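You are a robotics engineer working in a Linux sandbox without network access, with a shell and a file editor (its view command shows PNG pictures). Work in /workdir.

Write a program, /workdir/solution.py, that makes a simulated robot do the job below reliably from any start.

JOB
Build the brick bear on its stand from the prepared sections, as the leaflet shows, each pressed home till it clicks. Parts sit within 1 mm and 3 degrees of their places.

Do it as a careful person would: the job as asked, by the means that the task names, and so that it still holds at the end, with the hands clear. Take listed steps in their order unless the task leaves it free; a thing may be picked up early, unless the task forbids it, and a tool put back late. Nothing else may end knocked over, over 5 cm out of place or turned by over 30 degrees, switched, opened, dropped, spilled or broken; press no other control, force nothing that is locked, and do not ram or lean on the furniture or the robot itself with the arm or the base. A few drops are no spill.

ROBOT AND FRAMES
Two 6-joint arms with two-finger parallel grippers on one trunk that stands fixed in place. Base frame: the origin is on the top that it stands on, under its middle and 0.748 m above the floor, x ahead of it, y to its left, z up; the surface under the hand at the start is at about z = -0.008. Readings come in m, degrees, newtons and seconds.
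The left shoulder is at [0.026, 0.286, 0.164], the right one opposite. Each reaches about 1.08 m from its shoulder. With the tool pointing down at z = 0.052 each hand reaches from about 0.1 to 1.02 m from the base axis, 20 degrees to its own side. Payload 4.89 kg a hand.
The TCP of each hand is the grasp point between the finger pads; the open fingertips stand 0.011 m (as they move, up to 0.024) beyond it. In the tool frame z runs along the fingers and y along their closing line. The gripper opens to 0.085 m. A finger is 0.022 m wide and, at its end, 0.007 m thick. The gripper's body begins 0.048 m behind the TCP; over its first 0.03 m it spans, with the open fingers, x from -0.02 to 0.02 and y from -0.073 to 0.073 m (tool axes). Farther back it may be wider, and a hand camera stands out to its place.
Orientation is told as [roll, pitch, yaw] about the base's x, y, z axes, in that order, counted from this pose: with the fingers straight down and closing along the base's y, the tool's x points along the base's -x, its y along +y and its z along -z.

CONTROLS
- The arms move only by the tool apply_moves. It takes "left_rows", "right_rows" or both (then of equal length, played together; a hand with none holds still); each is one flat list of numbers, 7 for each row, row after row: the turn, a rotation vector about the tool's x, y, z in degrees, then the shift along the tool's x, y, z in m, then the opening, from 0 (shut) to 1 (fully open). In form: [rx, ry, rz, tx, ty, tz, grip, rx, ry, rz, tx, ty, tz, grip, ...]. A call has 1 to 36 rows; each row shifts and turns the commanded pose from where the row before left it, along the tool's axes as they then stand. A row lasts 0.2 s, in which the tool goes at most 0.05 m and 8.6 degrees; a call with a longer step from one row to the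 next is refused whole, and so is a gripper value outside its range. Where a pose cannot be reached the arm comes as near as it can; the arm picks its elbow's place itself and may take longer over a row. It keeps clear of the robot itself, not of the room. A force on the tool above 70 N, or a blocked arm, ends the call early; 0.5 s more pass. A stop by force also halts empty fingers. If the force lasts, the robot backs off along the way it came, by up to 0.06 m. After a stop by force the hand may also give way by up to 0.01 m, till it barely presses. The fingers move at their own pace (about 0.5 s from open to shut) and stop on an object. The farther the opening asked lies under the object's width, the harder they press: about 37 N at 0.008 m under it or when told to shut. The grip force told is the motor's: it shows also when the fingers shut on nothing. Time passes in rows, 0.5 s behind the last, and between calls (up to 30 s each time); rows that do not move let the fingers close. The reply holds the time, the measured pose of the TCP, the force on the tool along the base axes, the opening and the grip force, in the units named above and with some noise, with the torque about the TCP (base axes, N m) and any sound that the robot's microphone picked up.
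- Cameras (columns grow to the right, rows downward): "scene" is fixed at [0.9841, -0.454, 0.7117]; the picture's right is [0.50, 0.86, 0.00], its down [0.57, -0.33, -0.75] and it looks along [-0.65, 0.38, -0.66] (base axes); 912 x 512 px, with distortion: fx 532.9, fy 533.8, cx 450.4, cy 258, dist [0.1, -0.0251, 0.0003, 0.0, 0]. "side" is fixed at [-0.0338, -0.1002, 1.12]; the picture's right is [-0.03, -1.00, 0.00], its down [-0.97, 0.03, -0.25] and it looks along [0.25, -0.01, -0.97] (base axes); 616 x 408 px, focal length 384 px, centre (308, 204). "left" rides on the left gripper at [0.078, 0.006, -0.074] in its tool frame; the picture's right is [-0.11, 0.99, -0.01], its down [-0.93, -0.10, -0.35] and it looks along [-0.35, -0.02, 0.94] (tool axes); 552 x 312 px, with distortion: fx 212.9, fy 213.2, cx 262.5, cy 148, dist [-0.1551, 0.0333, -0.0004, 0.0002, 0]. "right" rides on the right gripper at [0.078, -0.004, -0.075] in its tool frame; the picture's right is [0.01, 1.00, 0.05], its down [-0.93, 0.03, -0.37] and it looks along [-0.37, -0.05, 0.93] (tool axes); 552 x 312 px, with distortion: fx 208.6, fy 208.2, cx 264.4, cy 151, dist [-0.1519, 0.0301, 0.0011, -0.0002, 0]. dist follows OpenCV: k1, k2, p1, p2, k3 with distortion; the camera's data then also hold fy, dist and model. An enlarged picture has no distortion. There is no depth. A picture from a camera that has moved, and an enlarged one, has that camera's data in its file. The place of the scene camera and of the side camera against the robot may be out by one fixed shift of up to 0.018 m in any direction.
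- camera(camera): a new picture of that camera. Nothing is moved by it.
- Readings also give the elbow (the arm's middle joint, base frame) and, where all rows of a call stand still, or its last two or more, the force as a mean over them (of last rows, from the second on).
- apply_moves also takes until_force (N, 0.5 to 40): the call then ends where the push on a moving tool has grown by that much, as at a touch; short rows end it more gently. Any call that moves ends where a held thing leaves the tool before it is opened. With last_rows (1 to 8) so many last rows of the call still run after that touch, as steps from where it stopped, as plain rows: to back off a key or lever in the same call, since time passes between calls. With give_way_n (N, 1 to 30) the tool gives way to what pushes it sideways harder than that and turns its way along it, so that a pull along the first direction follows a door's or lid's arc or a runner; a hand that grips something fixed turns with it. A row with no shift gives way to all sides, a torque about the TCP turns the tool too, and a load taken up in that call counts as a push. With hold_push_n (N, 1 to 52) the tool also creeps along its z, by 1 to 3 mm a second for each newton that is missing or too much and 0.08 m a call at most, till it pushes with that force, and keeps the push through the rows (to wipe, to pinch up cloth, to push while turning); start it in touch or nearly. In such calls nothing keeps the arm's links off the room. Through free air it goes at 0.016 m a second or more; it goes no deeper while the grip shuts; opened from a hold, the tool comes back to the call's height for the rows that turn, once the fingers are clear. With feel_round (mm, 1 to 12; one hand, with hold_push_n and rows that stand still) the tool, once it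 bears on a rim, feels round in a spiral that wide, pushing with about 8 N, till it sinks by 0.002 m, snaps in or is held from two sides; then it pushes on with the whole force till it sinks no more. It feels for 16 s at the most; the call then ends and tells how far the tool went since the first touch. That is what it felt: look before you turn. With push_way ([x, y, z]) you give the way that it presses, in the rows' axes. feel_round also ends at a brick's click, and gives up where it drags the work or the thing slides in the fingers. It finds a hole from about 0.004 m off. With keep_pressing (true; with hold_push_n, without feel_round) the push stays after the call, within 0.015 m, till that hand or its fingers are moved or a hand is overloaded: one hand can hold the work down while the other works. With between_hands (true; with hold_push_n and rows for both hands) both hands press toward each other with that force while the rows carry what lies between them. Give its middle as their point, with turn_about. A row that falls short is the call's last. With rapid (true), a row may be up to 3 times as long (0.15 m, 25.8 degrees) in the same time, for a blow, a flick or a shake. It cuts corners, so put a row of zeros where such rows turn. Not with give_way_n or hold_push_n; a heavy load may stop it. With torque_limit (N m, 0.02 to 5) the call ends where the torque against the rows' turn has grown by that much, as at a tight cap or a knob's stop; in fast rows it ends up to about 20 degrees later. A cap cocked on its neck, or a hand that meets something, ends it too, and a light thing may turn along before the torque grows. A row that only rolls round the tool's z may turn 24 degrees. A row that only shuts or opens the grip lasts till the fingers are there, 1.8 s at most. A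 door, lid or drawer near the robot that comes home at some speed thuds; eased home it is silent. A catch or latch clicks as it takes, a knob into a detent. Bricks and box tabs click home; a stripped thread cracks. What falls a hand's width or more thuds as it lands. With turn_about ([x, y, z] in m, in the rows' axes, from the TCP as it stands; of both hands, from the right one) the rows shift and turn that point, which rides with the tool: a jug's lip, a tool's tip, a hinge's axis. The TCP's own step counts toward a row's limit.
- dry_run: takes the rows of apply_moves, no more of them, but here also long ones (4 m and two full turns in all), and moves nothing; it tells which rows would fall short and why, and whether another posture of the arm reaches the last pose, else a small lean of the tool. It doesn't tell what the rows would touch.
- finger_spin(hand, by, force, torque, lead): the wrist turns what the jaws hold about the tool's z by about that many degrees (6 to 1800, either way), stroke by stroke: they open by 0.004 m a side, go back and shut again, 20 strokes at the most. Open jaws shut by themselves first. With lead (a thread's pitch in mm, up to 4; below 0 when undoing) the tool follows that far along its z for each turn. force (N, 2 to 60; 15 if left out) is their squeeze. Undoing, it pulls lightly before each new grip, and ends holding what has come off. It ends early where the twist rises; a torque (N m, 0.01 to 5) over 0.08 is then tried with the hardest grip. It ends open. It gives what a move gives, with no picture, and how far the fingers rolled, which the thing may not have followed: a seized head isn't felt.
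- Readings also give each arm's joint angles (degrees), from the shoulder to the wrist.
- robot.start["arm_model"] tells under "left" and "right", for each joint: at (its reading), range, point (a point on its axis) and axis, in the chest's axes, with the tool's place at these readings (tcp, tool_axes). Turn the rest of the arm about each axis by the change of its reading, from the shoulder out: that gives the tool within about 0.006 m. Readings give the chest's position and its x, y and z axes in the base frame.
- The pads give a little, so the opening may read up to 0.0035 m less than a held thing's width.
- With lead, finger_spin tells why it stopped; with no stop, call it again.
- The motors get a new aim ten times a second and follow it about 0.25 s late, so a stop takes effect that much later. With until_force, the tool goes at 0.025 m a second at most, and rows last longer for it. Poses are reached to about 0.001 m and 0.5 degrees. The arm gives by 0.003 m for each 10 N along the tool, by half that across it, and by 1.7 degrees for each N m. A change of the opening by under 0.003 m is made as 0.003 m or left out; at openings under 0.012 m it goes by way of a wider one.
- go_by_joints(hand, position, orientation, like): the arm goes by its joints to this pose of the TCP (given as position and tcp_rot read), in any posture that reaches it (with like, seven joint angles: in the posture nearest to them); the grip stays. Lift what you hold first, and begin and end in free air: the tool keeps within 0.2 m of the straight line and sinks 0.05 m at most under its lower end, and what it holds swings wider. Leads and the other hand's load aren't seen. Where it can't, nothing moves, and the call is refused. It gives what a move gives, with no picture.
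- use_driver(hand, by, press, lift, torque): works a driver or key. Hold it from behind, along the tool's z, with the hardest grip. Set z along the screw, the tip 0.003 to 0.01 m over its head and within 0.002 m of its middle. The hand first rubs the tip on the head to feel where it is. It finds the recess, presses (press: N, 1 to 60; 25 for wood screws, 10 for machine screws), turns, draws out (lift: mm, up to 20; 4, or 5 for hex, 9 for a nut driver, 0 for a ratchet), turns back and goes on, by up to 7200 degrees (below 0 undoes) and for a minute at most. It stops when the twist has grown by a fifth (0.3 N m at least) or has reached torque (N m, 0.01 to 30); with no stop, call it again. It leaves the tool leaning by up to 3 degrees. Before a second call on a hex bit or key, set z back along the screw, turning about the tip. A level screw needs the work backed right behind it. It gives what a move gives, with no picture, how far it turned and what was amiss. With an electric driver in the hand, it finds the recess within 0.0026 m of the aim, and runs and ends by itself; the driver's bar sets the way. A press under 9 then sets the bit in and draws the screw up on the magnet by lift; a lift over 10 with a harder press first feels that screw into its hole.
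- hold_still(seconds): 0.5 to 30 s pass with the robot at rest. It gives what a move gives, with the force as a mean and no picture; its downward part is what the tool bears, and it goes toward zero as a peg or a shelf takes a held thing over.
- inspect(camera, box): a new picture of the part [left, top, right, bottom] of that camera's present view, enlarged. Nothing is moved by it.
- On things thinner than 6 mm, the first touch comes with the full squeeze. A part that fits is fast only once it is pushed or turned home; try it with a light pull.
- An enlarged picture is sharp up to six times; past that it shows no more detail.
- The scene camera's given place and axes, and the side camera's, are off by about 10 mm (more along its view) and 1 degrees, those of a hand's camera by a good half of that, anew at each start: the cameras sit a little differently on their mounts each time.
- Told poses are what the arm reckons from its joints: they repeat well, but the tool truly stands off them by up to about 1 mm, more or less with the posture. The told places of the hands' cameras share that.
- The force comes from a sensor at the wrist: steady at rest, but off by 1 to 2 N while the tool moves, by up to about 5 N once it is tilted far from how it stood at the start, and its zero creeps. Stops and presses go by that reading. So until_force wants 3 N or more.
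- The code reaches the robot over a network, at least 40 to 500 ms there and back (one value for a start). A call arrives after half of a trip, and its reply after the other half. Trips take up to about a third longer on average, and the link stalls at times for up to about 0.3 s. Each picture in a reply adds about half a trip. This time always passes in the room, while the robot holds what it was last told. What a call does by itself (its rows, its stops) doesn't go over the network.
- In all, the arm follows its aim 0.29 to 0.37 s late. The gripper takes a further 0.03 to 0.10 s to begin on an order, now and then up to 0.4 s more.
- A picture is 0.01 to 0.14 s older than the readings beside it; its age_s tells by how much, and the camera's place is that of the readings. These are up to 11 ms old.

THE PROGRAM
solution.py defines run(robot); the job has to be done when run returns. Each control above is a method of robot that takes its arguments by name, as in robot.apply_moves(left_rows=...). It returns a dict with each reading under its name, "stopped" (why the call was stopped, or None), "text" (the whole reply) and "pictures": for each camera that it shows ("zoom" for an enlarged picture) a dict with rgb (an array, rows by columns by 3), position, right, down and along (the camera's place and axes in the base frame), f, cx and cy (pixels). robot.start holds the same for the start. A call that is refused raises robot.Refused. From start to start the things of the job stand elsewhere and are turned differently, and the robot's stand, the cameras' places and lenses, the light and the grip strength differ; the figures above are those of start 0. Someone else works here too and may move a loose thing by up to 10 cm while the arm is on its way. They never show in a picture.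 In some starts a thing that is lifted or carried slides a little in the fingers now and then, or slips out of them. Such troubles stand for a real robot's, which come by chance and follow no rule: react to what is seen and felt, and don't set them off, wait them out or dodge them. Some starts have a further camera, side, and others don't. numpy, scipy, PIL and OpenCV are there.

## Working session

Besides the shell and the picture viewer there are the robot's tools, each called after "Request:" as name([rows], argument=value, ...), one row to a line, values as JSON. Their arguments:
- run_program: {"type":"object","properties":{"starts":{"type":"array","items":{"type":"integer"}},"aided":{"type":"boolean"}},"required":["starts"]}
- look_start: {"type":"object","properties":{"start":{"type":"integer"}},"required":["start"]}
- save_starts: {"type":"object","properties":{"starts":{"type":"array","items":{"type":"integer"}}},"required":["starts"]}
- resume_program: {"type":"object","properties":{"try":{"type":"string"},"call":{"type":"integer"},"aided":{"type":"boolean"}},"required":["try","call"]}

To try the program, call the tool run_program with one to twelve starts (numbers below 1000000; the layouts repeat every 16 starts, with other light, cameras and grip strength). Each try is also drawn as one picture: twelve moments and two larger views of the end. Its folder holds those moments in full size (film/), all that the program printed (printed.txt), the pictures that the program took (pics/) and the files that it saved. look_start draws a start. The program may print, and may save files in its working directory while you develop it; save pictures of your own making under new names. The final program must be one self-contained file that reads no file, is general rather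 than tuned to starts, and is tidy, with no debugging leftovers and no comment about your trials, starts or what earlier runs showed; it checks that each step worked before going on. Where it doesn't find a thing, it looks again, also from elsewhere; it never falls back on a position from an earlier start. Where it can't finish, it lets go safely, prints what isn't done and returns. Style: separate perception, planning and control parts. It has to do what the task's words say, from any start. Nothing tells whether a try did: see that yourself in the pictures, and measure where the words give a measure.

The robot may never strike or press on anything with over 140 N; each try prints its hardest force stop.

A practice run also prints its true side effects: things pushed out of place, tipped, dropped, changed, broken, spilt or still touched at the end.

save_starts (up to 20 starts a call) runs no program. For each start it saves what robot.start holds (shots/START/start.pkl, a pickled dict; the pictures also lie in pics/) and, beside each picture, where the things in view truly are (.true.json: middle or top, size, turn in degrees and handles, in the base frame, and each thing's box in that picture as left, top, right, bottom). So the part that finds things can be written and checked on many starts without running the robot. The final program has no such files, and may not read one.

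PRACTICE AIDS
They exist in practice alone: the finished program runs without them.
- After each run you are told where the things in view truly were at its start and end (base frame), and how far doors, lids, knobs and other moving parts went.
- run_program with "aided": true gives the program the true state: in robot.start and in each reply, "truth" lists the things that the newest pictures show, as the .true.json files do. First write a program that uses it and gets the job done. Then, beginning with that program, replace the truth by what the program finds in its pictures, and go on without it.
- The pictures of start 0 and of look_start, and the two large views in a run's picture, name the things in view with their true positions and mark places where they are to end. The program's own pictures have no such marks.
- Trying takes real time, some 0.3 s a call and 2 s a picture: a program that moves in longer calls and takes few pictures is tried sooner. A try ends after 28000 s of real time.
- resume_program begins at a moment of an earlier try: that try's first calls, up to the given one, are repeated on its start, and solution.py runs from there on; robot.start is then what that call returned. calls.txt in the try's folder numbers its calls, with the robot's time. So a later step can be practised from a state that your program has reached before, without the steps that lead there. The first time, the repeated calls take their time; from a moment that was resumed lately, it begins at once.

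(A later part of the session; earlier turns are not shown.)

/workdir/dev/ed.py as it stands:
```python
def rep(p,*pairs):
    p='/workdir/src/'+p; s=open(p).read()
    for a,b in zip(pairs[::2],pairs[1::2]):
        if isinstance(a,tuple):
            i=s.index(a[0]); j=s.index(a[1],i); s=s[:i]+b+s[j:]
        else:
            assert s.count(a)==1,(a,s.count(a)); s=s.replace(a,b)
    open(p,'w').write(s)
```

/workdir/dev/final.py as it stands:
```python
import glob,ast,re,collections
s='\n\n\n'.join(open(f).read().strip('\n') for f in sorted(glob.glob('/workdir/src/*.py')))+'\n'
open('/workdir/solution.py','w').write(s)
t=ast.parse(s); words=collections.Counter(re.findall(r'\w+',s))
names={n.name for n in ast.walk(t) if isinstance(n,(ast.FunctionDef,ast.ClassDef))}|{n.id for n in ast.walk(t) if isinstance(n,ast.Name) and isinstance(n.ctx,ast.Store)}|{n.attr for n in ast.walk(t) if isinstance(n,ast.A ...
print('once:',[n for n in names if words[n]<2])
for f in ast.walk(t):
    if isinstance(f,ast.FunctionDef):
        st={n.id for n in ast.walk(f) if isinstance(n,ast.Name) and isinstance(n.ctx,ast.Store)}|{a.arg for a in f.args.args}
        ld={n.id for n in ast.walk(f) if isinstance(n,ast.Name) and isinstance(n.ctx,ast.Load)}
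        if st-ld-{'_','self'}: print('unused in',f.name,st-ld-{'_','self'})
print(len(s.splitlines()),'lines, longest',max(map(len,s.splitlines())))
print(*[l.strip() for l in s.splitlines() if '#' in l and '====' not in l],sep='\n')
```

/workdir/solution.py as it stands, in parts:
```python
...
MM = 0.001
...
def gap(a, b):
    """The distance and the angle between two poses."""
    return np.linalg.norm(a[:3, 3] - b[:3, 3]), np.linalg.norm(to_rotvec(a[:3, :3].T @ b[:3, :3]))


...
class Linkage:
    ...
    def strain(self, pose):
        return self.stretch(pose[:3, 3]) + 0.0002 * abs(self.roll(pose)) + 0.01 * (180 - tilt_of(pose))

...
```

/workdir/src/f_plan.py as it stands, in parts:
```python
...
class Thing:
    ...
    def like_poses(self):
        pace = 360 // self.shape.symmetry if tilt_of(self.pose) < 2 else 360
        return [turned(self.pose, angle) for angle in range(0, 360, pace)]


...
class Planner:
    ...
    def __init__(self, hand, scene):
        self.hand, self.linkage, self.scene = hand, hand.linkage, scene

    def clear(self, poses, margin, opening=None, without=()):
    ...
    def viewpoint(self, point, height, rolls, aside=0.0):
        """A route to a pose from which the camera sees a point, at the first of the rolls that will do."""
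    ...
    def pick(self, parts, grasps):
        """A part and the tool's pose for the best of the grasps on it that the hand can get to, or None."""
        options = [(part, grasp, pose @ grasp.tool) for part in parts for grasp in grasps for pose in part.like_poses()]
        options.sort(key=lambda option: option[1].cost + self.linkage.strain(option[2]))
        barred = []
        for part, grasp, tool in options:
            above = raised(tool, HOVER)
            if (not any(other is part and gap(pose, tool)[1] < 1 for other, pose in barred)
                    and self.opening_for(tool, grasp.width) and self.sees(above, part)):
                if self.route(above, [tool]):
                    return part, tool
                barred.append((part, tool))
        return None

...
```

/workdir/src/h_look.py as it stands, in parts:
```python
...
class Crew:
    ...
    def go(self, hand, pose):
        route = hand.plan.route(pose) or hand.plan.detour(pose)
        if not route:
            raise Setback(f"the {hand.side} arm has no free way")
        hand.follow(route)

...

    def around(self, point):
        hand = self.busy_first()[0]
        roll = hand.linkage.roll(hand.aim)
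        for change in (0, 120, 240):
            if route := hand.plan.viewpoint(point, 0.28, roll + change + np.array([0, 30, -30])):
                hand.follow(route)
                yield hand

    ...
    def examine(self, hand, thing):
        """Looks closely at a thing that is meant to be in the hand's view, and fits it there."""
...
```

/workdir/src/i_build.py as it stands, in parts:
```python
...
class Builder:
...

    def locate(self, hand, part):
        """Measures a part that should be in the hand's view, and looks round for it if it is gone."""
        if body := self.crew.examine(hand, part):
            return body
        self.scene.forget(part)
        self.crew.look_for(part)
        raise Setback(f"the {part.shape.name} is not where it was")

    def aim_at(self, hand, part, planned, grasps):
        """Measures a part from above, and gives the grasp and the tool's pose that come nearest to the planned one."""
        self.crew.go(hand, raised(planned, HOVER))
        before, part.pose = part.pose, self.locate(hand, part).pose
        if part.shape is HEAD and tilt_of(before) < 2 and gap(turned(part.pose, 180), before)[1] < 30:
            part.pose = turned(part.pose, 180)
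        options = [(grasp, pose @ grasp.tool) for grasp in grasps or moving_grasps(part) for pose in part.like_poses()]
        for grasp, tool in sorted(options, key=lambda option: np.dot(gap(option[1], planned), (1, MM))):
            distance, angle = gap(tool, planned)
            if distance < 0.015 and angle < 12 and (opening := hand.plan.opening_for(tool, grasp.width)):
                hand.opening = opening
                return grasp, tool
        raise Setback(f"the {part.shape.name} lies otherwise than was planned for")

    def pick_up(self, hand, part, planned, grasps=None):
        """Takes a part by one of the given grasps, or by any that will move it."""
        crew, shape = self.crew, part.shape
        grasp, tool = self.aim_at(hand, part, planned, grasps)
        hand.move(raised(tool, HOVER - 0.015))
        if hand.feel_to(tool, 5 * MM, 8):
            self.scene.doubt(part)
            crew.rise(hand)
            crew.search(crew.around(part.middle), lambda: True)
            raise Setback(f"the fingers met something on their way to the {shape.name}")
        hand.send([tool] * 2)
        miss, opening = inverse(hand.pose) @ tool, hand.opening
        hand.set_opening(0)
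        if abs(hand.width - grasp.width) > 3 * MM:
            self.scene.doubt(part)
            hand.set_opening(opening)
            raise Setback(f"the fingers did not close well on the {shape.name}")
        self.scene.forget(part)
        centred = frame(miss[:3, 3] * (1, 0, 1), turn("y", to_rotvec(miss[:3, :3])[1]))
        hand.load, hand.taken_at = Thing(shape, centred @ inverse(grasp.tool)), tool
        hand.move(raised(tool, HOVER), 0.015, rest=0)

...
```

View /workdir/runs/040_start42003/film.png

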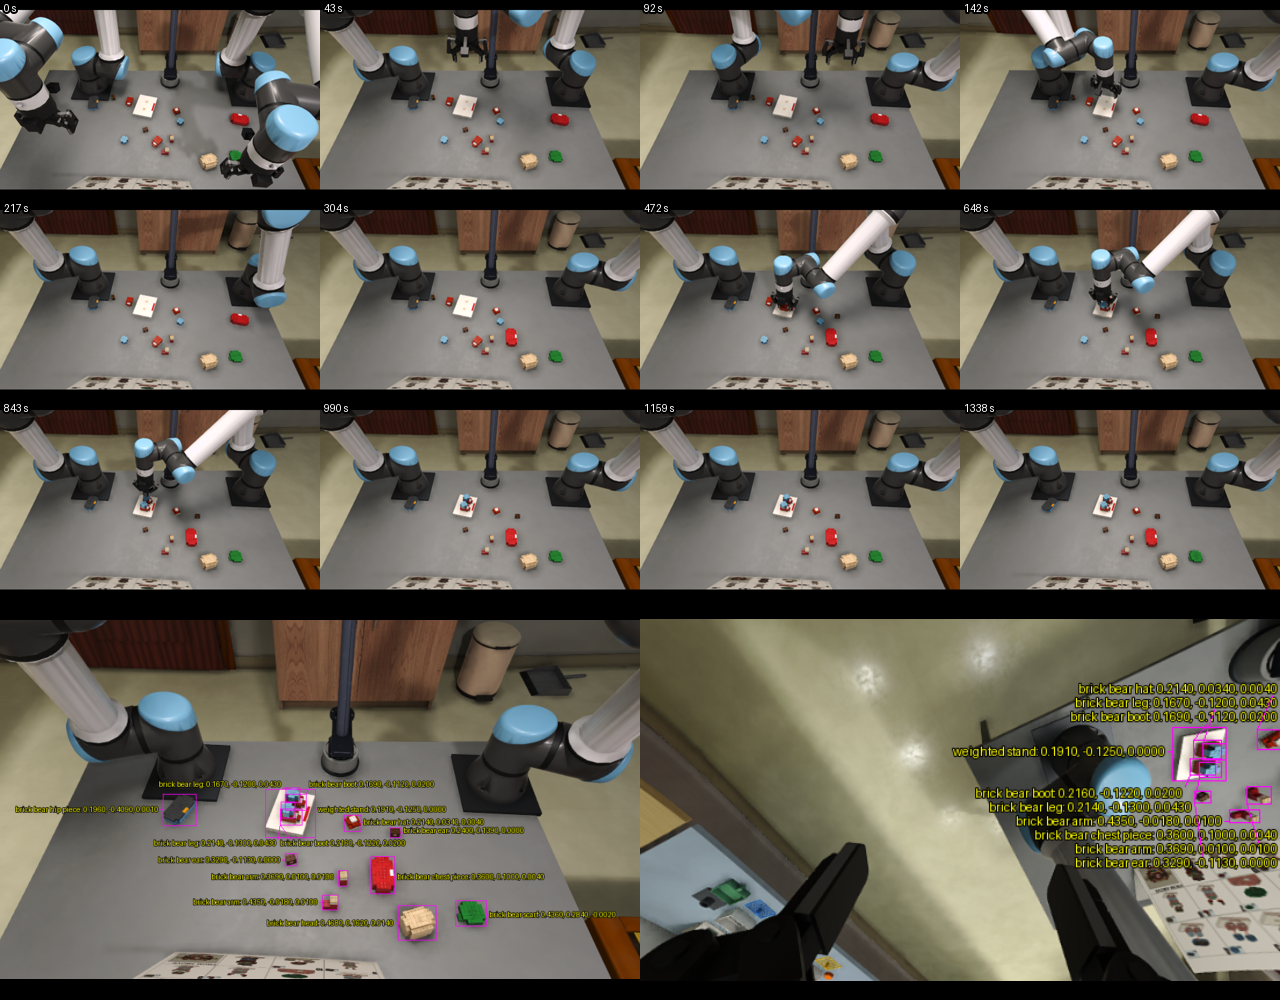

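```bash
cd /workdir; cat dev/m.py; P=runs/040_start42003/pics; python3 dev/m.py /tmp/r.png 4 $P/{572,577,578,587,602,616,689,700,709,723,738,742}_zoom.png; cat src/c_fit.py; cat runs/040_start42003/pics/572_zoom.json | cut -c1-600
```

```text
import sys,glob
from PIL import Image, ImageDraw
def montage(files,cols,out,rot=0,size=None,crop=None):
    ims=[Image.open(f).convert('RGB') for f in files]
    if crop: ims=[i.crop(crop) for i in ims]
    w,h=size or ims[0].size
    M=Image.new('RGB',(w*cols,h*((len(ims)+cols-1)//cols)))
    for i,(im,f) in enumerate(zip(ims,files)):
        im=im.rotate(rot).resize((w,h),Image.LANCZOS); ImageDraw.Draw(im).text((3,3),f.split('/')[-1][:-4],fill=(0,255,255))
        M.paste(im,((i%cols)*w,(i//cols)*h))
    M.save(out)
if __name__=='__main__':
    montage(sys.argv[3:],int(sys.argv[2]),sys.argv[1])

# ======================================================================================
# Perception: pictures, and the fit of a shape's edges to them
# ======================================================================================

def told_pose(picture):
    axes = np.array([picture["right"], picture["down"], picture["along"]]).T
    return frame(picture["position"], Rotation.from_matrix(axes).as_matrix())


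class Lens:
    """Maps points in a camera's axes to pixels and back."""

    def __init__(self, picture):
        self.focal = np.array([picture["f"], picture.get("fy", picture["f"])])
        self.centre = np.array([picture["cx"], picture["cy"]]) - 0.5
        self.k1, self.k2 = picture.get("dist", (0, 0))[:2]
        self.size = np.array(picture["rgb"].shape[1::-1])

    def project(self, points):
        flat = points[..., :2] / np.maximum(points[..., 2:], 1e-3)
        r2 = np.minimum((flat ** 2).sum(axis=-1, keepdims=True), 4.0)
        return self.centre + self.focal * flat * (1 + self.k1 * r2 + self.k2 * r2 ** 2)

    def rays(self, pixels):
        flat = bent = (np.asarray(pixels, float) - self.centre) / self.focal
        for _ in range(12 if self.k1 else 0):
            r2 = np.minimum((flat ** 2).sum(axis=-1, keepdims=True), 4.0)
            flat = bent / (1 + self.k1 * r2 + self.k2 * r2 ** 2)
        return np.concatenate([flat, np.ones_like(flat[..., :1])], axis=-1)

    def shows(self, pixels, margin=0.0):
        return ((pixels > margin) & (pixels < self.size - 1 - margin)).all(axis=-1)


class Mount:
    """How a camera truly sits against the place that is told for it."""

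    def __init__(self):
        self.error, self.gauged = np.eye(4), False


class View:
    """A picture with its camera, and the solids (boxes, pose) that are known to stand in its way."""

    def __init__(self, picture, mount, screens=(), tool=None):
        self.lens, self.told, self.mount = Lens(picture), told_pose(picture), mount
        self.screens, self.tool = list(screens), tool
        self.rgb = np.asarray(picture["rgb"], np.float32) / 255
        red, green, blue = np.moveaxis(self.rgb ** 0.8, -1, 0)
        chroma = cv2.GaussianBlur(np.dstack([red - green, (red + green) / 2 - blue]), (0, 0), 0.8)
        self.contrast = np.dstack([cv2.GaussianBlur((red + green + blue) / 3, (0, 0), 0.7), 1.3 * chroma])

    @property
    def pose(self):
        return self.told @ self.mount.error

    def project(self, points):
        return self.lens.project(transform(inverse(self.pose), points))

    def onto_level(self, pixels, height):
        rays = self.lens.rays(pixels) @ self.pose[:3, :3].T
        return self.pose[:3, 3] + rays * (height - self.pose[2, 3]) / np.minimum(rays[..., 2:], -1e-3)

    def hides(self, points, others=()):
        return hidden(points, self.pose[:3, 3], [*self.screens, *others])


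def sample(image, pixels):
    grid = pixels.reshape(len(pixels), -1, 2).astype(np.float32)
    values = cv2.remap(image, grid, None, cv2.INTER_LINEAR, borderMode=cv2.BORDER_REPLICATE)
    return values.reshape(pixels.shape[:-1] + image.shape[2:])


class Body:
    """A shape or an assembly, with a guess of its pose and how far off that may be.

    The spread holds three lengths and three angles, along and about the given axes.
    """

    def __init__(self, shape, pose, spread, views, axes=np.eye(3), pivot=None):
        self.shape, self.members = shape, shape.members
        self.guess, self.pose, self.views, self.axes = pose, pose, views, axes
        self.spread = np.concatenate([spread[:3], np.radians(spread[3:])])
        self.pivot = np.zeros(3) if pivot is None else pivot
        self.support, self.evidence, self.likeness = 0.0, 0.0, 0.0

    def visible_edges(self, view):
        """Points on the edges that the view shows, with their directions, in the body's axes."""
        solids = [(shape.boxes, self.pose @ place) for shape, place in self.members]
        points, tangents = [], []
        for shape, place in self.members:
            sight = unit(transform(inverse(self.pose @ place), view.pose[:3, 3]) - shape.points)
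            facing = np.einsum("nsk,nk->ns", shape.sides, sight)
            nearer, farther = facing.max(axis=1), facing.min(axis=1)
            outline = shape.convex & (nearer > 0.04) & (farther < 0)
            keep = outline | ((farther > 0.08) & (shape.sharp | ~shape.convex))
            keep[keep] = ~view.hides(transform(self.pose @ place, shape.probes[keep]), solids)
            points.append(transform(place, shape.points[keep]))
            tangents.append(shape.tangents[keep] @ place[:3, :3].T)
        return np.vstack(points), np.vstack(tangents)

    def drift(self):
        shift = transform(self.pose, self.pivot) - transform(self.guess, self.pivot)
        spin = np.radians(to_rotvec(self.pose[:3, :3] @ self.guess[:3, :3].T))
        return np.concatenate([shift @ self.axes, spin @ self.axes])

    def nudge(self, change):
        pivot = transform(self.pose, self.pivot)
        spin = from_rotvec(np.degrees(self.axes @ change[3:]))
        self.pose = frame(pivot + self.axes @ change[:3], spin) @ frame(-pivot) @ self.pose


class EdgeMatches:
    """Where a picture has its strongest step within reach of each of a body's edge points."""

    def __init__(self, body, view, edges, reach):
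        self.body, self.view = body, view
        points, tangents = edges
        to_camera = inverse(view.pose) @ body.pose
        pixels = view.lens.project(transform(to_camera, points))
        along = view.lens.project(transform(to_camera, points + MM * tangents)) - pixels
        self.scale = view.lens.focal[0] / max(transform(to_camera, body.pivot)[2], 0.05)
        self.reach = max(reach * self.scale, 2.0)
        keep = view.lens.shows(pixels, 3.0) & (np.linalg.norm(along, axis=1) > 0.25 * MM * self.scale)
        self.points, pixels, along = points[keep], pixels[keep], along[keep]
        self.normals = unit(along) @ np.array([[0, 1], [-1, 0]])
        self.found, self.weights = pixels, np.zeros(len(pixels))
        if len(pixels):
            self._search(pixels, along)

    def _search(self, pixels, along):
        pace = max(self.reach / 16, 0.5)
        count, half = int(self.reach / pace) + 1, 2
        offsets = pace * np.arange(-count - half, count + half + 1)
        spots = (pixels[:, None, None] + offsets[:, None, None] * self.normals[:, None, None]
                 + np.linspace(-1, 1, 7)[:, None] * along[:, None, None])
        profile = sample(self.view.contrast, spots).mean(axis=2)
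        rise = profile[:, 4:] + profile[:, 3:-1] - profile[:, 1:-3] - profile[:, :-4]
        strength, offsets = np.linalg.norm(rise, axis=2) / 2, offsets[half + 1:-half - 1]
        before, middle, after = strength[:, :-2], strength[:, 1:-1], strength[:, 2:]
        peaks = middle * ((middle >= before) & (middle > after))
        best = np.arange(len(pixels)), np.argmax(peaks * np.exp(-0.8 * (offsets / self.reach) ** 2), axis=1)
        bend = np.minimum(before[best] + after[best] - 2 * middle[best], -1e-6)
        between = np.clip((before[best] - after[best]) / (2 * bend), -0.5, 0.5)
        self.found = pixels + (offsets[best[1]] + pace * between)[:, None] * self.normals
        self.weights = peaks[best] ** 2 / (peaks[best] ** 2 + 0.025 ** 2)

    def misses(self):
        pixels = self.view.project(transform(self.body.pose, self.points))
        return ((self.found - pixels) * self.normals).sum(axis=1)

    def equations(self, tightness):
        """Weighted rows that tie the misses to a change of the body's pose and of the camera's mount."""
        body, camera = self.body, self.view.pose
        world = transform(body.pose, self.points)
        seen = transform(inverse(camera), world)
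        pull = self.normals * self.view.lens.focal / seen[:, 2:]
        pull = np.column_stack([pull, -(pull * seen[:, :2]).sum(axis=1) / seen[:, 2]])
        push = pull @ camera[:3, :3].T
        lever = np.cross(world - transform(body.pose, body.pivot), push)
        misses = self.misses()
        limit = max(tightness * self.reach, 0.6)
        weights = np.sqrt(self.weights) / (1 + (misses / limit) ** 2) / max(0.5 * MM * self.scale, 1.0)
        return (np.hstack([push @ body.axes, lever @ body.axes]) * weights[:, None],
                -np.hstack([pull, np.cross(seen, pull)]) * weights[:, None], misses * weights)

    def agreement(self):
        return self.weights * np.exp(-(self.misses() / max(0.35 * MM * self.scale, 0.9)) ** 2)


def solve_step(bodies, matches, mount, tightness):
    size = 6 * len(bodies) + 6
    spread = np.concatenate([body.spread for body in bodies] + [[8 * MM] * 3, np.radians([1.0] * 3)])
    error = mount.error if mount else np.eye(4)
    drift = np.concatenate([body.drift() for body in bodies] + [error[:3, 3], np.radians(to_rotvec(error[:3, :3]))])
    normal, right = np.diag(spread ** -2), -drift / spread ** 2
    for match in matches:
        of_body, of_mount, misses = match.equations(tightness)
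        rows, at = np.zeros((len(misses), size)), 6 * bodies.index(match.body)
        rows[:, at:at + 6] = of_body
        rows[:, -6:] = of_mount * (match.view.mount is mount)
        normal += rows.T @ rows
        right += rows.T @ misses
    change = np.linalg.solve(normal, right).reshape(-1, 6)
    for body, own in zip(bodies, change):
        body.nudge(own)
    if mount:
        mount.error = error @ frame(change[-1, :3], from_rotvec(np.degrees(change[-1, 3:])))


def fit_edges(bodies, reach, mount=None):
    """Moves the bodies, and the mount if one is given, until their edges lie on those of their views."""
    reaches = [reach, reach]
    while reaches[-1] > 0.5 * MM:
        reaches.append(max(0.6 * reaches[-1], 0.5 * MM))
    pairs = [(body, view) for body in bodies for view in body.views]
    for stage, reach in enumerate(reaches + reaches[-1:]):
        if stage in (0, 2):
            edges = [body.visible_edges(view) for body, view in pairs]
        matches = [EdgeMatches(body, view, seen, reach) for (body, view), seen in zip(pairs, edges)]
        for tightness in (1.0, 0.6, 0.4):
            solve_step(bodies, matches, mount, tightness)
    for body in bodies:
        agreement = np.concatenate([match.agreement() for match in matches if match.body is body])
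        body.support = agreement.sum() / max(len(agreement), 20)
    return bodies[0]


def gauge_mount(mount, sightings, level):
    """Finds a camera's mount from sightings of one upright thing at several rolls of the wrist."""
    rows = np.vstack([np.hstack([np.eye(3, 2), -body.views[0].pose[:3, :3]]) for body in sightings])
    answer = np.linalg.lstsq(rows, np.concatenate([body.pose[:3, 3] - (0, 0, level) for body in sightings]))[0]
    before, mount.error = mount.error, mount.error @ frame(answer[2:])
    pose = frame((*answer[:2], level), turn("z", yaw_of(sightings[-1].pose)))
    body = Body(sightings[0].shape, pose, [5 * MM, 5 * MM, 0.1 * MM, 0.1, 0.1, 3],
                [body.views[0] for body in sightings])
    for reach in (5 * MM, 2 * MM):
        fit_edges([body], reach, mount)
    if body.support < 0.82 * np.mean([body.support for body in sightings]):
        mount.error = before
        return None
    mount.gauged = True
    return body


def fit_in_hand(view, shape, held):
    """Where a shape sits in the fingers, in the tool's axes: where it sat last, unless it has clearly slid or swung."""
    def fit(xs, zs, tilts, spread):
        pads = frame((0, 0, 12 * MM))
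        guesses = (view.tool @ pads @ frame((x * MM, 0, z * MM), turn("y", tilt)) @ inverse(pads) @ held
                   for x, z, tilt in itertools.product(xs, zs, tilts))
        return max((fit_edges([Body(shape, guess, spread, [view], axes=view.tool[:3, :3])], 2 * MM)
                    for guess in guesses), key=lambda body: body.support)

    firm = fit([0], [0], [0], [0.7 * MM, 0.5 * MM, 0.3 * MM, 0.1, 0.2, 1])
    slid = fit((0, -3, 3), (0, 3, 6), (0, -9, 9), [2 * MM, 0.5 * MM, 2 * MM, 0.3, 4, 0.3])
    distance, angle = gap(firm.pose, slid.pose)
    best = slid if (distance > 1.2 * MM or angle > 2.5) and slid.support > firm.support + 0.12 else firm
    if best.support < 0.45:
        swung = fit((0, -6, 6), (0, 6, 12), range(-90, 91, 10), [4 * MM, 0.5 * MM, 4 * MM, 0.3, 8, 0.3])
        best = swung if swung.support > best.support + 0.2 else best
    return inverse(view.tool) @ best.pose
{"position": [0.1778, -0.3984, 0.1846], "right": [0.0708, 0.9974, -0.0068], "down": [0.9844, -0.0709, -0.161], "along": [-0.1611, 0.0047, -0.987], "f": 414.9, "cx": 276.6, "cy": 49.6, "age_s": 0.035}
```

View /tmp/r.png

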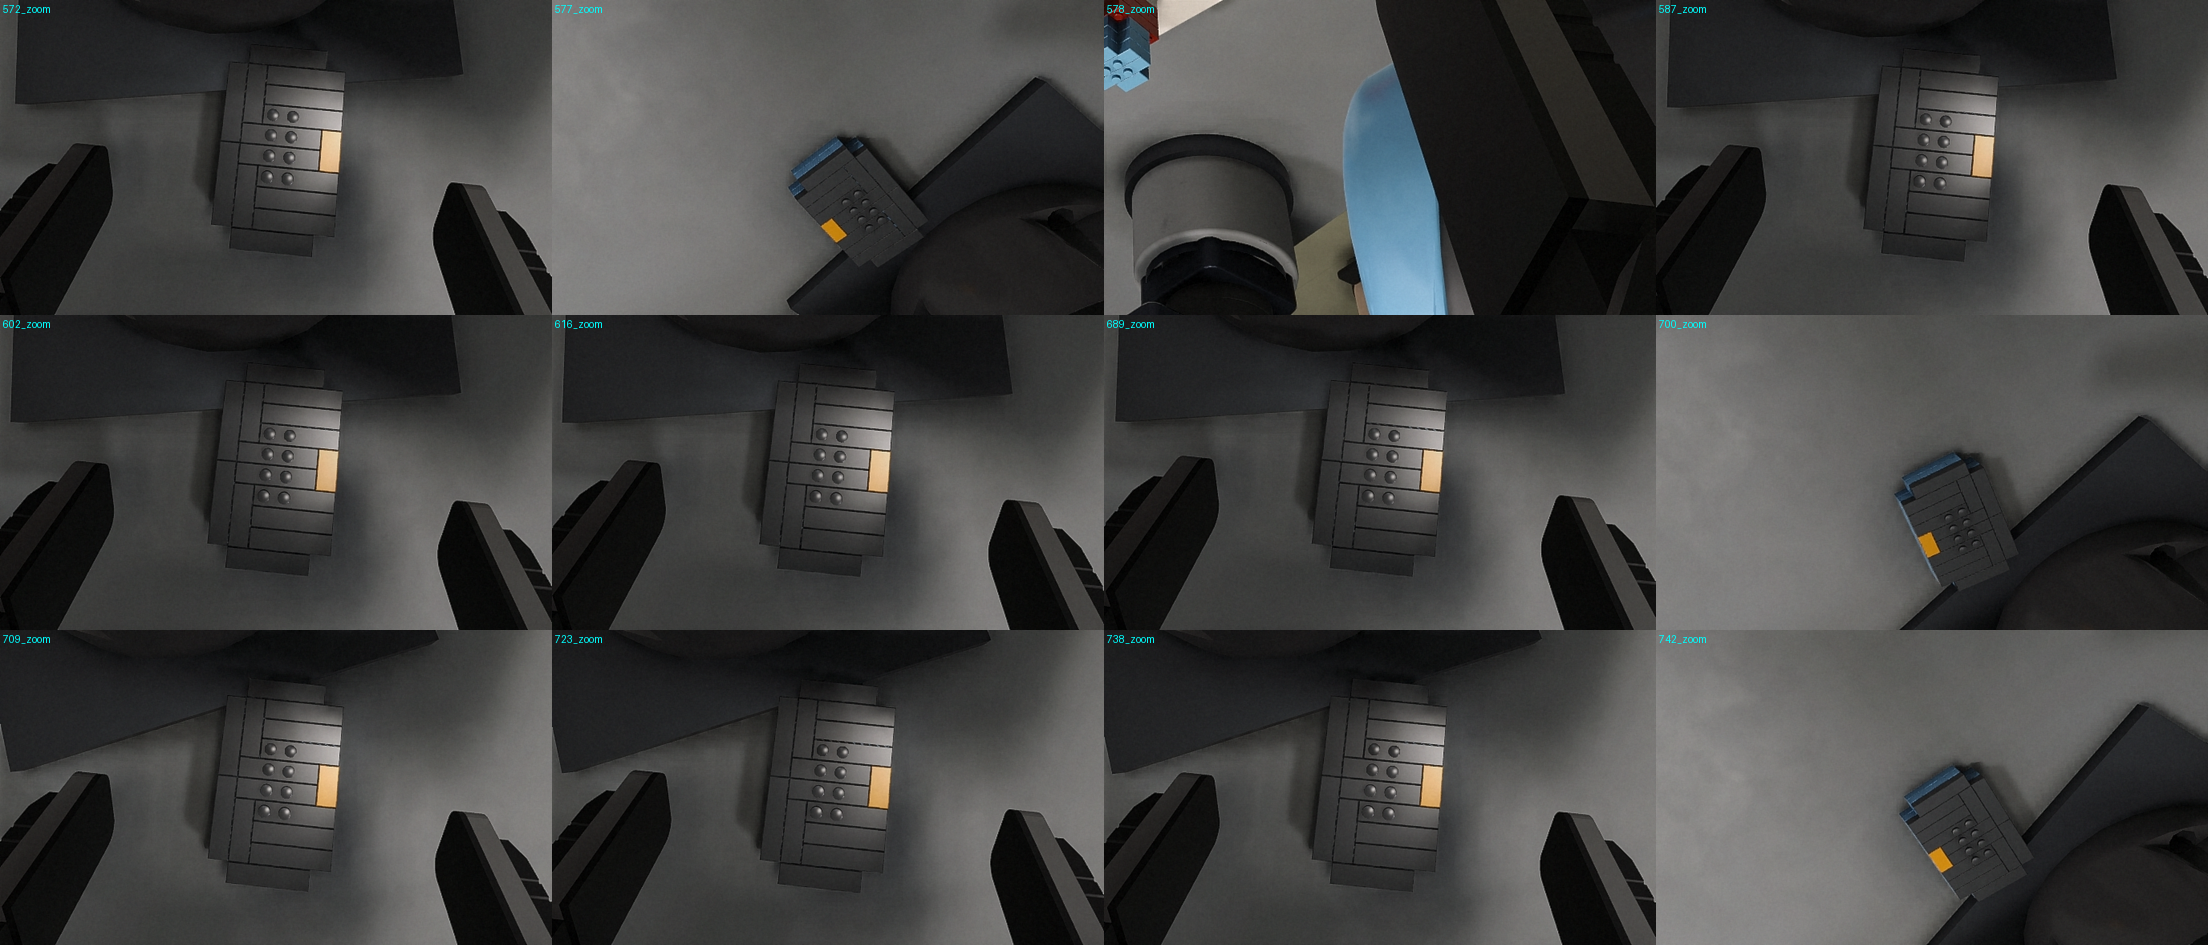

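```bash
cd /workdir; cat src/g_hand.py; sed -n '/def strain/,$p' src/e_arm.py; tail -20 dev/trace.py | cut -c1-200
```

```text
# ======================================================================================
# Control: one hand
# ======================================================================================

MAX_ROWS = 36
STIFFNESS = 2.8 / MM


class Setback(Exception):
    """A step did not go as planned; it may be tried again."""


class Microphone:
    """Counts the joints that have clicked shut and not popped open again, now and before the present section."""
    shut, shut_before = 0, 0

    def listen(self, reading):
        heard = reading.get("heard") or ""
        self.shut += heard.count("click") - heard.count("pop")

    @property
    def clicked(self):
        return self.shut > self.shut_before


def zoom_box(lens, camera, points, margin):
    """The part of a camera's picture that holds the points with a margin round them."""
    seen = transform(inverse(camera), points)
    pixels, border = lens.project(seen), margin * lens.focal[0] / max(seen[:, 2].mean(), 0.05)
    low, high = pixels.min(axis=0) - border, pixels.max(axis=0) + border
    half = lens.size / 2 * np.clip(((high - low) / lens.size).max(), 1 / 6, 0.98)
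    middle = np.clip((low + high) / 2, half + 0.01, lens.size - half - 0.01)
    return [float(value) for value in (*(middle - half), *(middle + half))]


class FixedCamera:
    def __init__(self, robot, name):
        self.robot, self.name, self.mount = robot, name, Mount()
        self.first = View(robot.start["pictures"][name], self.mount)

    def look(self, points=None, margin=8 * MM):
        if points is None:
            return View(self.robot.camera(camera=self.name)["pictures"][self.name], self.mount)
        box = zoom_box(self.first.lens, self.first.pose, points, margin)
        return View(self.robot.inspect(camera=self.name, box=box)["pictures"]["zoom"], self.mount)


class Hand:
    """An arm with its gripper and camera. The load's pose is kept in the tool's axes."""

    def __init__(self, robot, side, scene, microphone):
        self.robot, self.side, self.reading, self.microphone = robot, side, robot.start, microphone
        self.linkage, self.mount = Linkage(robot.start, side), Mount()
        self.plan = Planner(self, scene)
        self.aim, self.opening, self.load, self.taken_at = self.pose, FULL_OPENING, None, None
        self.parked, self.level = False, None
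        picture = robot.start["pictures"][side]
        self.lens, self.bracket = Lens(picture), inverse(self.pose) @ told_pose(picture)

    @property
    def pose(self):
        rotation = turn("xyz", self.reading[self.side + "_tcp_rot"]) @ np.diag([-1.0, 1.0, -1.0])
        return frame(self.reading[self.side + "_position"], rotation)

    @property
    def width(self):
        return self.reading[self.side + "_gripper_width"]

    @property
    def force(self):
        return np.array(self.reading.get(self.side + "_mean force", self.reading[self.side + "_ft_force"]))

    def rows(self, poses):
        rows = []
        for before, after in zip([self.aim] + poses, poses):
            change = inverse(before) @ after
            rows += [*to_rotvec(change[:3, :3]), *change[:3, 3], np.clip(self.opening / FULL_OPENING, 0, 1)]
        return {self.side + "_rows": [float(value) for value in rows]}

    def reaches(self, route, then):
        stride = len(route) // (MAX_ROWS - len(then)) + 1
        try:
            reply = self.robot.dry_run(**self.rows(route[::-stride][::-1] + then))
        except self.robot.Refused:
            return False
        return "every row is in reach" in reply["text"]

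    def send(self, poses, **options):
        """Plays one call, and tells why it stopped early."""
        self.reading = self.robot.apply_moves(**self.rows(poses), **options)
        self.microphone.listen(self.reading)
        self.aim, self.parked = self.pose if self.reading["stopped"] else poses[-1], False
        return self.reading["stopped"]

    def follow(self, poses, rest=3):
        """Goes through free air, comes to rest, and draws the aim toward where the tool truly is."""
        poses = poses + poses[-1:] * rest
        for first in range(0, len(poses), MAX_ROWS):
            if stopped := self.send(poses[first:first + MAX_ROWS]):
                raise Setback(f"the {self.side} arm was stopped: {stopped}")
        distance, angle = gap(self.aim, self.pose)
        share = 1.0 if distance > 1.3 * MM or angle > 0.7 else 0.25
        miss = inverse(self.aim) @ self.pose
        self.aim = self.aim @ frame(share * miss[:3, 3], from_rotvec(share * to_rotvec(miss[:3, :3])))
        if distance > 0.015 or angle > 5:
            raise Setback(f"the {self.side} arm fell short")

    def move(self, pose, pace=0.04, rest=2):
        self.follow(self.linkage.way(self.aim, pose, pace), rest)

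    def feel_to(self, pose, pace, force):
        """Goes toward a pose and tells whether something was touched on the way."""
        poses = self.linkage.way(self.aim, pose, pace) + [pose]
        return any(self.send(poses[first:first + MAX_ROWS], until_force=force)
                   for first in range(0, len(poses), MAX_ROWS))

    def set_opening(self, opening):
        self.opening = min(opening, FULL_OPENING)
        self.send([self.aim] * 3)

    def release(self):
        self.set_opening(self.width + 8 * MM)
        self.load = None

    def look(self, points=None, margin=8 * MM):
        """The camera's whole view, or an enlarged one that holds the points."""
        if points is None:
            picture = self.robot.camera(camera=self.side)["pictures"][self.side]
        else:
            box = zoom_box(self.lens, self.pose @ self.bracket @ self.mount.error, points, margin)
            picture = self.robot.inspect(camera=self.side, box=box)["pictures"]["zoom"]
        tool = told_pose(picture) @ inverse(self.bracket)
        screens = [(grown(finger_boxes(self.width), 0.5 * MM if self.mount.gauged else 6 * MM), tool)]
        if self.load:
            screens.append((grown(self.load.shape.boxes, 1.5 * MM), tool @ self.load.pose))
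        return View(picture, self.mount, screens, tool)

    def check_load(self):
        """Looks how the load sits in the fingers now, and tells whether it has stayed where it was."""
        load, self.load = self.load, None
        view = self.look(transform(self.pose, load.corners), 6 * MM)
        self.load = Thing(load.shape, fit_in_hand(view, load.shape, load.pose))
        distance, angle = gap(load.pose, self.load.pose)
        return distance < 1.8 * MM and angle < 2.5


class Touch:
    """Works a hand down toward a target pose in small steps, by the force at its wrist."""

    def __init__(self, hand, target):
        self.hand, self.target, self.zero = hand, target, np.zeros(3)

    @property
    def offset(self):
        return self.hand.pose[:3, 3] - self.target[:3, 3]

    @property
    def force(self):
        return self.hand.force - self.zero

    @property
    def give(self):
        """The level shift that takes most of the sideways force off the tool."""
        return 0.7 * self.force * (1, 1, 0) / STIFFNESS * (np.linalg.norm(self.force) > 1.5)

    @property
    def clicked(self):
        return self.hand.microphone.clicked

    def go(self, aim):
        if stopped := self.hand.send([aim] * 4):
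            raise Setback(f"the {self.hand.side} arm was stopped: {stopped}")

    def hover(self, pose):
        """Goes to a pose just above the work, takes out the arm's miss and zeroes the force."""
        hand = self.hand
        self.go(hand.aim)
        self.zero = hand.force
        hand.move(pose, 0.01)
        miss = to_rotvec(pose[:3, :3] @ hand.pose[:3, :3].T)
        self.go(frame(hand.aim[:3, 3] + pose[:3, 3] - hand.pose[:3, 3], from_rotvec(miss / 2) @ hand.aim[:3, :3]))
        self.go(hand.aim)
        if self.force[2] > 2.5:
            raise Setback("something was felt too early")
        self.zero = hand.force

    def push(self, depth):
        """One step down, giving way to what pushes sideways."""
        self.go(shifted(self.hand.aim, self.give + depth * DOWN))

    def bear(self):
        """Comes to rest on the work with a light push."""
        if self.force[2] > 4.4:
            self.push(-MM)
        while self.force[2] < 1.7:
            if self.offset[2] < -5 * MM or self.hand.pose[2, 3] - self.hand.aim[2, 3] > 8 * MM:
                raise Setback("nothing was felt under the hand")
            self.push(2 * MM if 5 * MM < self.offset[2] < 16 * MM else MM)

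    def press(self, enough):
        """Presses up to a force that is asked for anew at each step, and eases off again."""
        start, top = self.hand.aim, self.offset[2]
        for _ in range(16):
            lack = enough() - self.force[2]
            if lack < 0:
                break
            self.push(2 * MM if lack > 3 else MM)
        self.go(raised(start, self.offset[2] - top))

    def back_off(self, height):
        """Rises to a height above the target without dragging on what stands beside the load."""
        self.push(0)
        for _ in range(int((height - self.offset[2]) / (2 * MM)) + 2):
            self.push(-2 * MM)

    def slides(self, axes, telling_axes):
        """Drags the load to and fro along the axes, farther each time, and yields whether it was held back."""
        along, centres = axes.T @ axes, []
        direction = unit(along @ -self.offset)
        for slide in range(24):
            aim = self.hand.aim[:3, 3]
            centres.append(aim - self.offset + self.force / STIFFNESS)
            radius = (1.0 + 0.1 * self.force[2] + 0.08 * slide / len(axes)) * MM
            way = along @ (np.mean(centres, axis=0) + radius * direction - aim)
            count = int(np.linalg.norm(way) / MM) + 1
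            for _ in range(count):
                self.go(shifted(self.hand.aim, way / count + self.give - along @ self.give))
                held = np.linalg.norm(telling_axes @ self.force) > 0.6 * self.force[2] + 0.5 or self.force[2] < 0.6
                if held:
                    break
            self.bear()
            yield held
            direction = turn("z", 137 if len(axes) > 1 else 180) @ direction

    def find_gap(self, axes):
        """Slides the load off what it has come down on, and tells whether it then went down beside it."""
        return self.offset[2] < 4.5 * MM or any(self.offset[2] < 4.5 * MM for _ in self.slides(axes, axes))

    def find_studs(self, strength, axes, telling_axes):
        """Slides the load under a light push, and tries by pressing whether it sinks onto its studs.

        A load that is held back and yet stays up may have caught only some of them, so it is twisted a little.
        """
        level, twists = self.offset[2], itertools.cycle(np.diff([0, 0, 0.6, -0.6, 0, 1.2, -1.2, 0]))
        for tries, held in enumerate(itertools.chain([False], self.slides(axes, telling_axes))):
            hard, top = strength * min(1 + 0.08 * tries, 1.5), self.offset[2]
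            self.press(lambda: 0 if self.clicked or self.offset[2] < top - 1.4 * MM
                       else hard if held or self.offset[2] < level - 0.25 * MM else 7.5)
            if self.clicked or self.offset[2] < min(level - 0.9 * MM, top - 0.6 * MM, 1.1 * MM):
                return True
            if held:
                self.go(turned(self.hand.aim, next(twists)))
        return False
    def strain(self, pose):
        return self.stretch(pose[:3, 3]) + 0.0002 * abs(self.roll(pose)) + 0.01 * (180 - tilt_of(pose))

    def cuts_base(self, a, b):
        """Whether the straight line between two poses leads close by the arm's own base."""
        radii = [self.polar(point)[0] for point in np.linspace(a[:3, 3], b[:3, 3], 12)]
        return min(radii) < min(radii[0], radii[-1], 0.35) - 0.005

    def around_base(self, radius, bearing, height):
        return np.append(self.base[:2] + radius * turn("z", bearing)[:2, 0], height)

    def between(self, a, b, share, swing=False):
        """A pose on the way from a to b, straight or swung round the base, that keeps the wrist in range."""
        def mix(first, second):
            return first + share * (second - first)

        position = (self.around_base(*mix(self.polar(a[:3, 3]), self.polar(b[:3, 3]))) if swing
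                    else mix(a[:3, 3], b[:3, 3]))
        return self.pose(position, mix(self.roll(a), self.roll(b)), unit(mix(a[:3, 2], b[:3, 2])))

    def way(self, a, b, pace=0.04, angle=7.5, swing=False):
        """Poses from a to b that lie no more than a pace and an angle apart."""
        coarse = [self.between(a, b, share, swing) for share in np.linspace(0, 1, 7)]
        length, sweep = 6 * np.max([gap(p, q) for p, q in zip(coarse, coarse[1:])], axis=0)
        count = int(max(length / pace, sweep / angle)) + 1
        return [self.between(a, b, k / count, swing) for k in range(1, count + 1)]

    log('   ',sys._getframe(2).f_code.co_name,t.offset@R*1000,to_rotvec(t.hand.pose[:3,:3]@t.target[:3,:3].T)@R,t.force@R)
hook(Touch,'go',_go)
class _Robot:
    def __init__(s,r): s.r=r
    def __getattr__(s,k): return getattr(s.r,k)
    def inspect(s,**k):
        r=s.r.inspect(**k); _TR[0]=r.get('truth'); return r
    def camera(s,**k):
        r=s.r.camera(**k); _TR[0]=r.get('truth'); return r
    def dry_run(s,**k):
        r=s.r.dry_run(**k)
        if 'every row is in reach' not in r['text']: log('  dry',list(k)[0][0],len(list(k.values())[0])//7,r['text'].split('(',1)[-1][:52])
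        return r
_run=run
def run(robot):
    try: _run(_Robot(robot))
    except SystemExit: pass
    except Exception: log(traceback.format_exc()); builtins.print(traceback.format_exc()[-600:])
    for d in _REC: d['picture']=dict(d['picture'],rgb=cv2.imencode('.png',np.asarray(d['picture']['rgb'],np.uint8))[1])
    pickle.dump(_REC,open('rec.pkl','wb')); log('cpu',time.process_time())
```

```bash
cd /workdir; cat > /tmp/e.py <<'E'
exec(open('/workdir/dev/ed.py').read())
rep('h_look.py','''    def around(self, point):
''','''    def around(self, point, height=0.28):
''','hand.plan.viewpoint(point, 0.28, roll','hand.plan.viewpoint(point, height, roll')
rep('i_build.py','''    def locate(self, hand, part):
        """Measures a part that should be in the hand's view, and looks round for it if it is gone."""
        if body := self.crew.examine(hand, part):
            return body
''','''    def locate(self, hand, part, other_sides=()):
        """Measures a part from where the hand is, or else from other sides, and looks round for it if it is gone."""
        if body := self.crew.examine(hand, part):
            return body
        start = hand.aim
        for _ in other_sides:
            if body := self.crew.examine(hand, part):
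                self.crew.go(hand, start)
                return body
''','''        before, part.pose = part.pose, self.locate(hand, part).pose
''','''        before, part.pose = part.pose, self.locate(hand, part, self.crew.around(part.middle, 0.15)).pose
''','''        crew, shape = self.crew, part.shape
        grasp, tool''','''        crew, shape = self.crew, part.shape
        hand.plan.tried.append(planned)
        grasp, tool''')
rep('f_plan.py','''        self.hand, self.linkage, self.scene = hand, hand.linkage, scene
''','''        self.hand, self.linkage, self.scene, self.tried = hand, hand.linkage, scene, []
''','''        """A part and the tool's pose for the best of the grasps on it that the hand can get to, or None."""
        options = [(part, grasp, pose @ grasp.tool) for part in parts for grasp in grasps for pose in part.like_poses()]
        options.sort(key=lambda option: option[1].cost + self.linkage.strain(option[2]))
        barred = []
        for part, grasp, tool in options:
''','''        """A part and the tool's pose for the best and least tried of the grasps that the hand can get to, or None."""
        def cost(option):
            _, grasp, tool = option
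            tries = sum(np.less(gap(tool, other), (6 * MM, 6)).all() for other in self.tried)
            return grasp.cost + self.linkage.strain(tool) + 0.3 * tries

        options = [(part, grasp, pose @ grasp.tool) for part in parts for grasp in grasps for pose in part.like_poses()]
        barred = []
        for part, grasp, tool in sorted(options, key=cost):
''')
E
python3 /tmp/e.py; python3 dev/final.py | head -3; cat src/*.py dev/trace.py > solution.py
```

```text
once: []
2218 lines, longest 120
# Geometry
```

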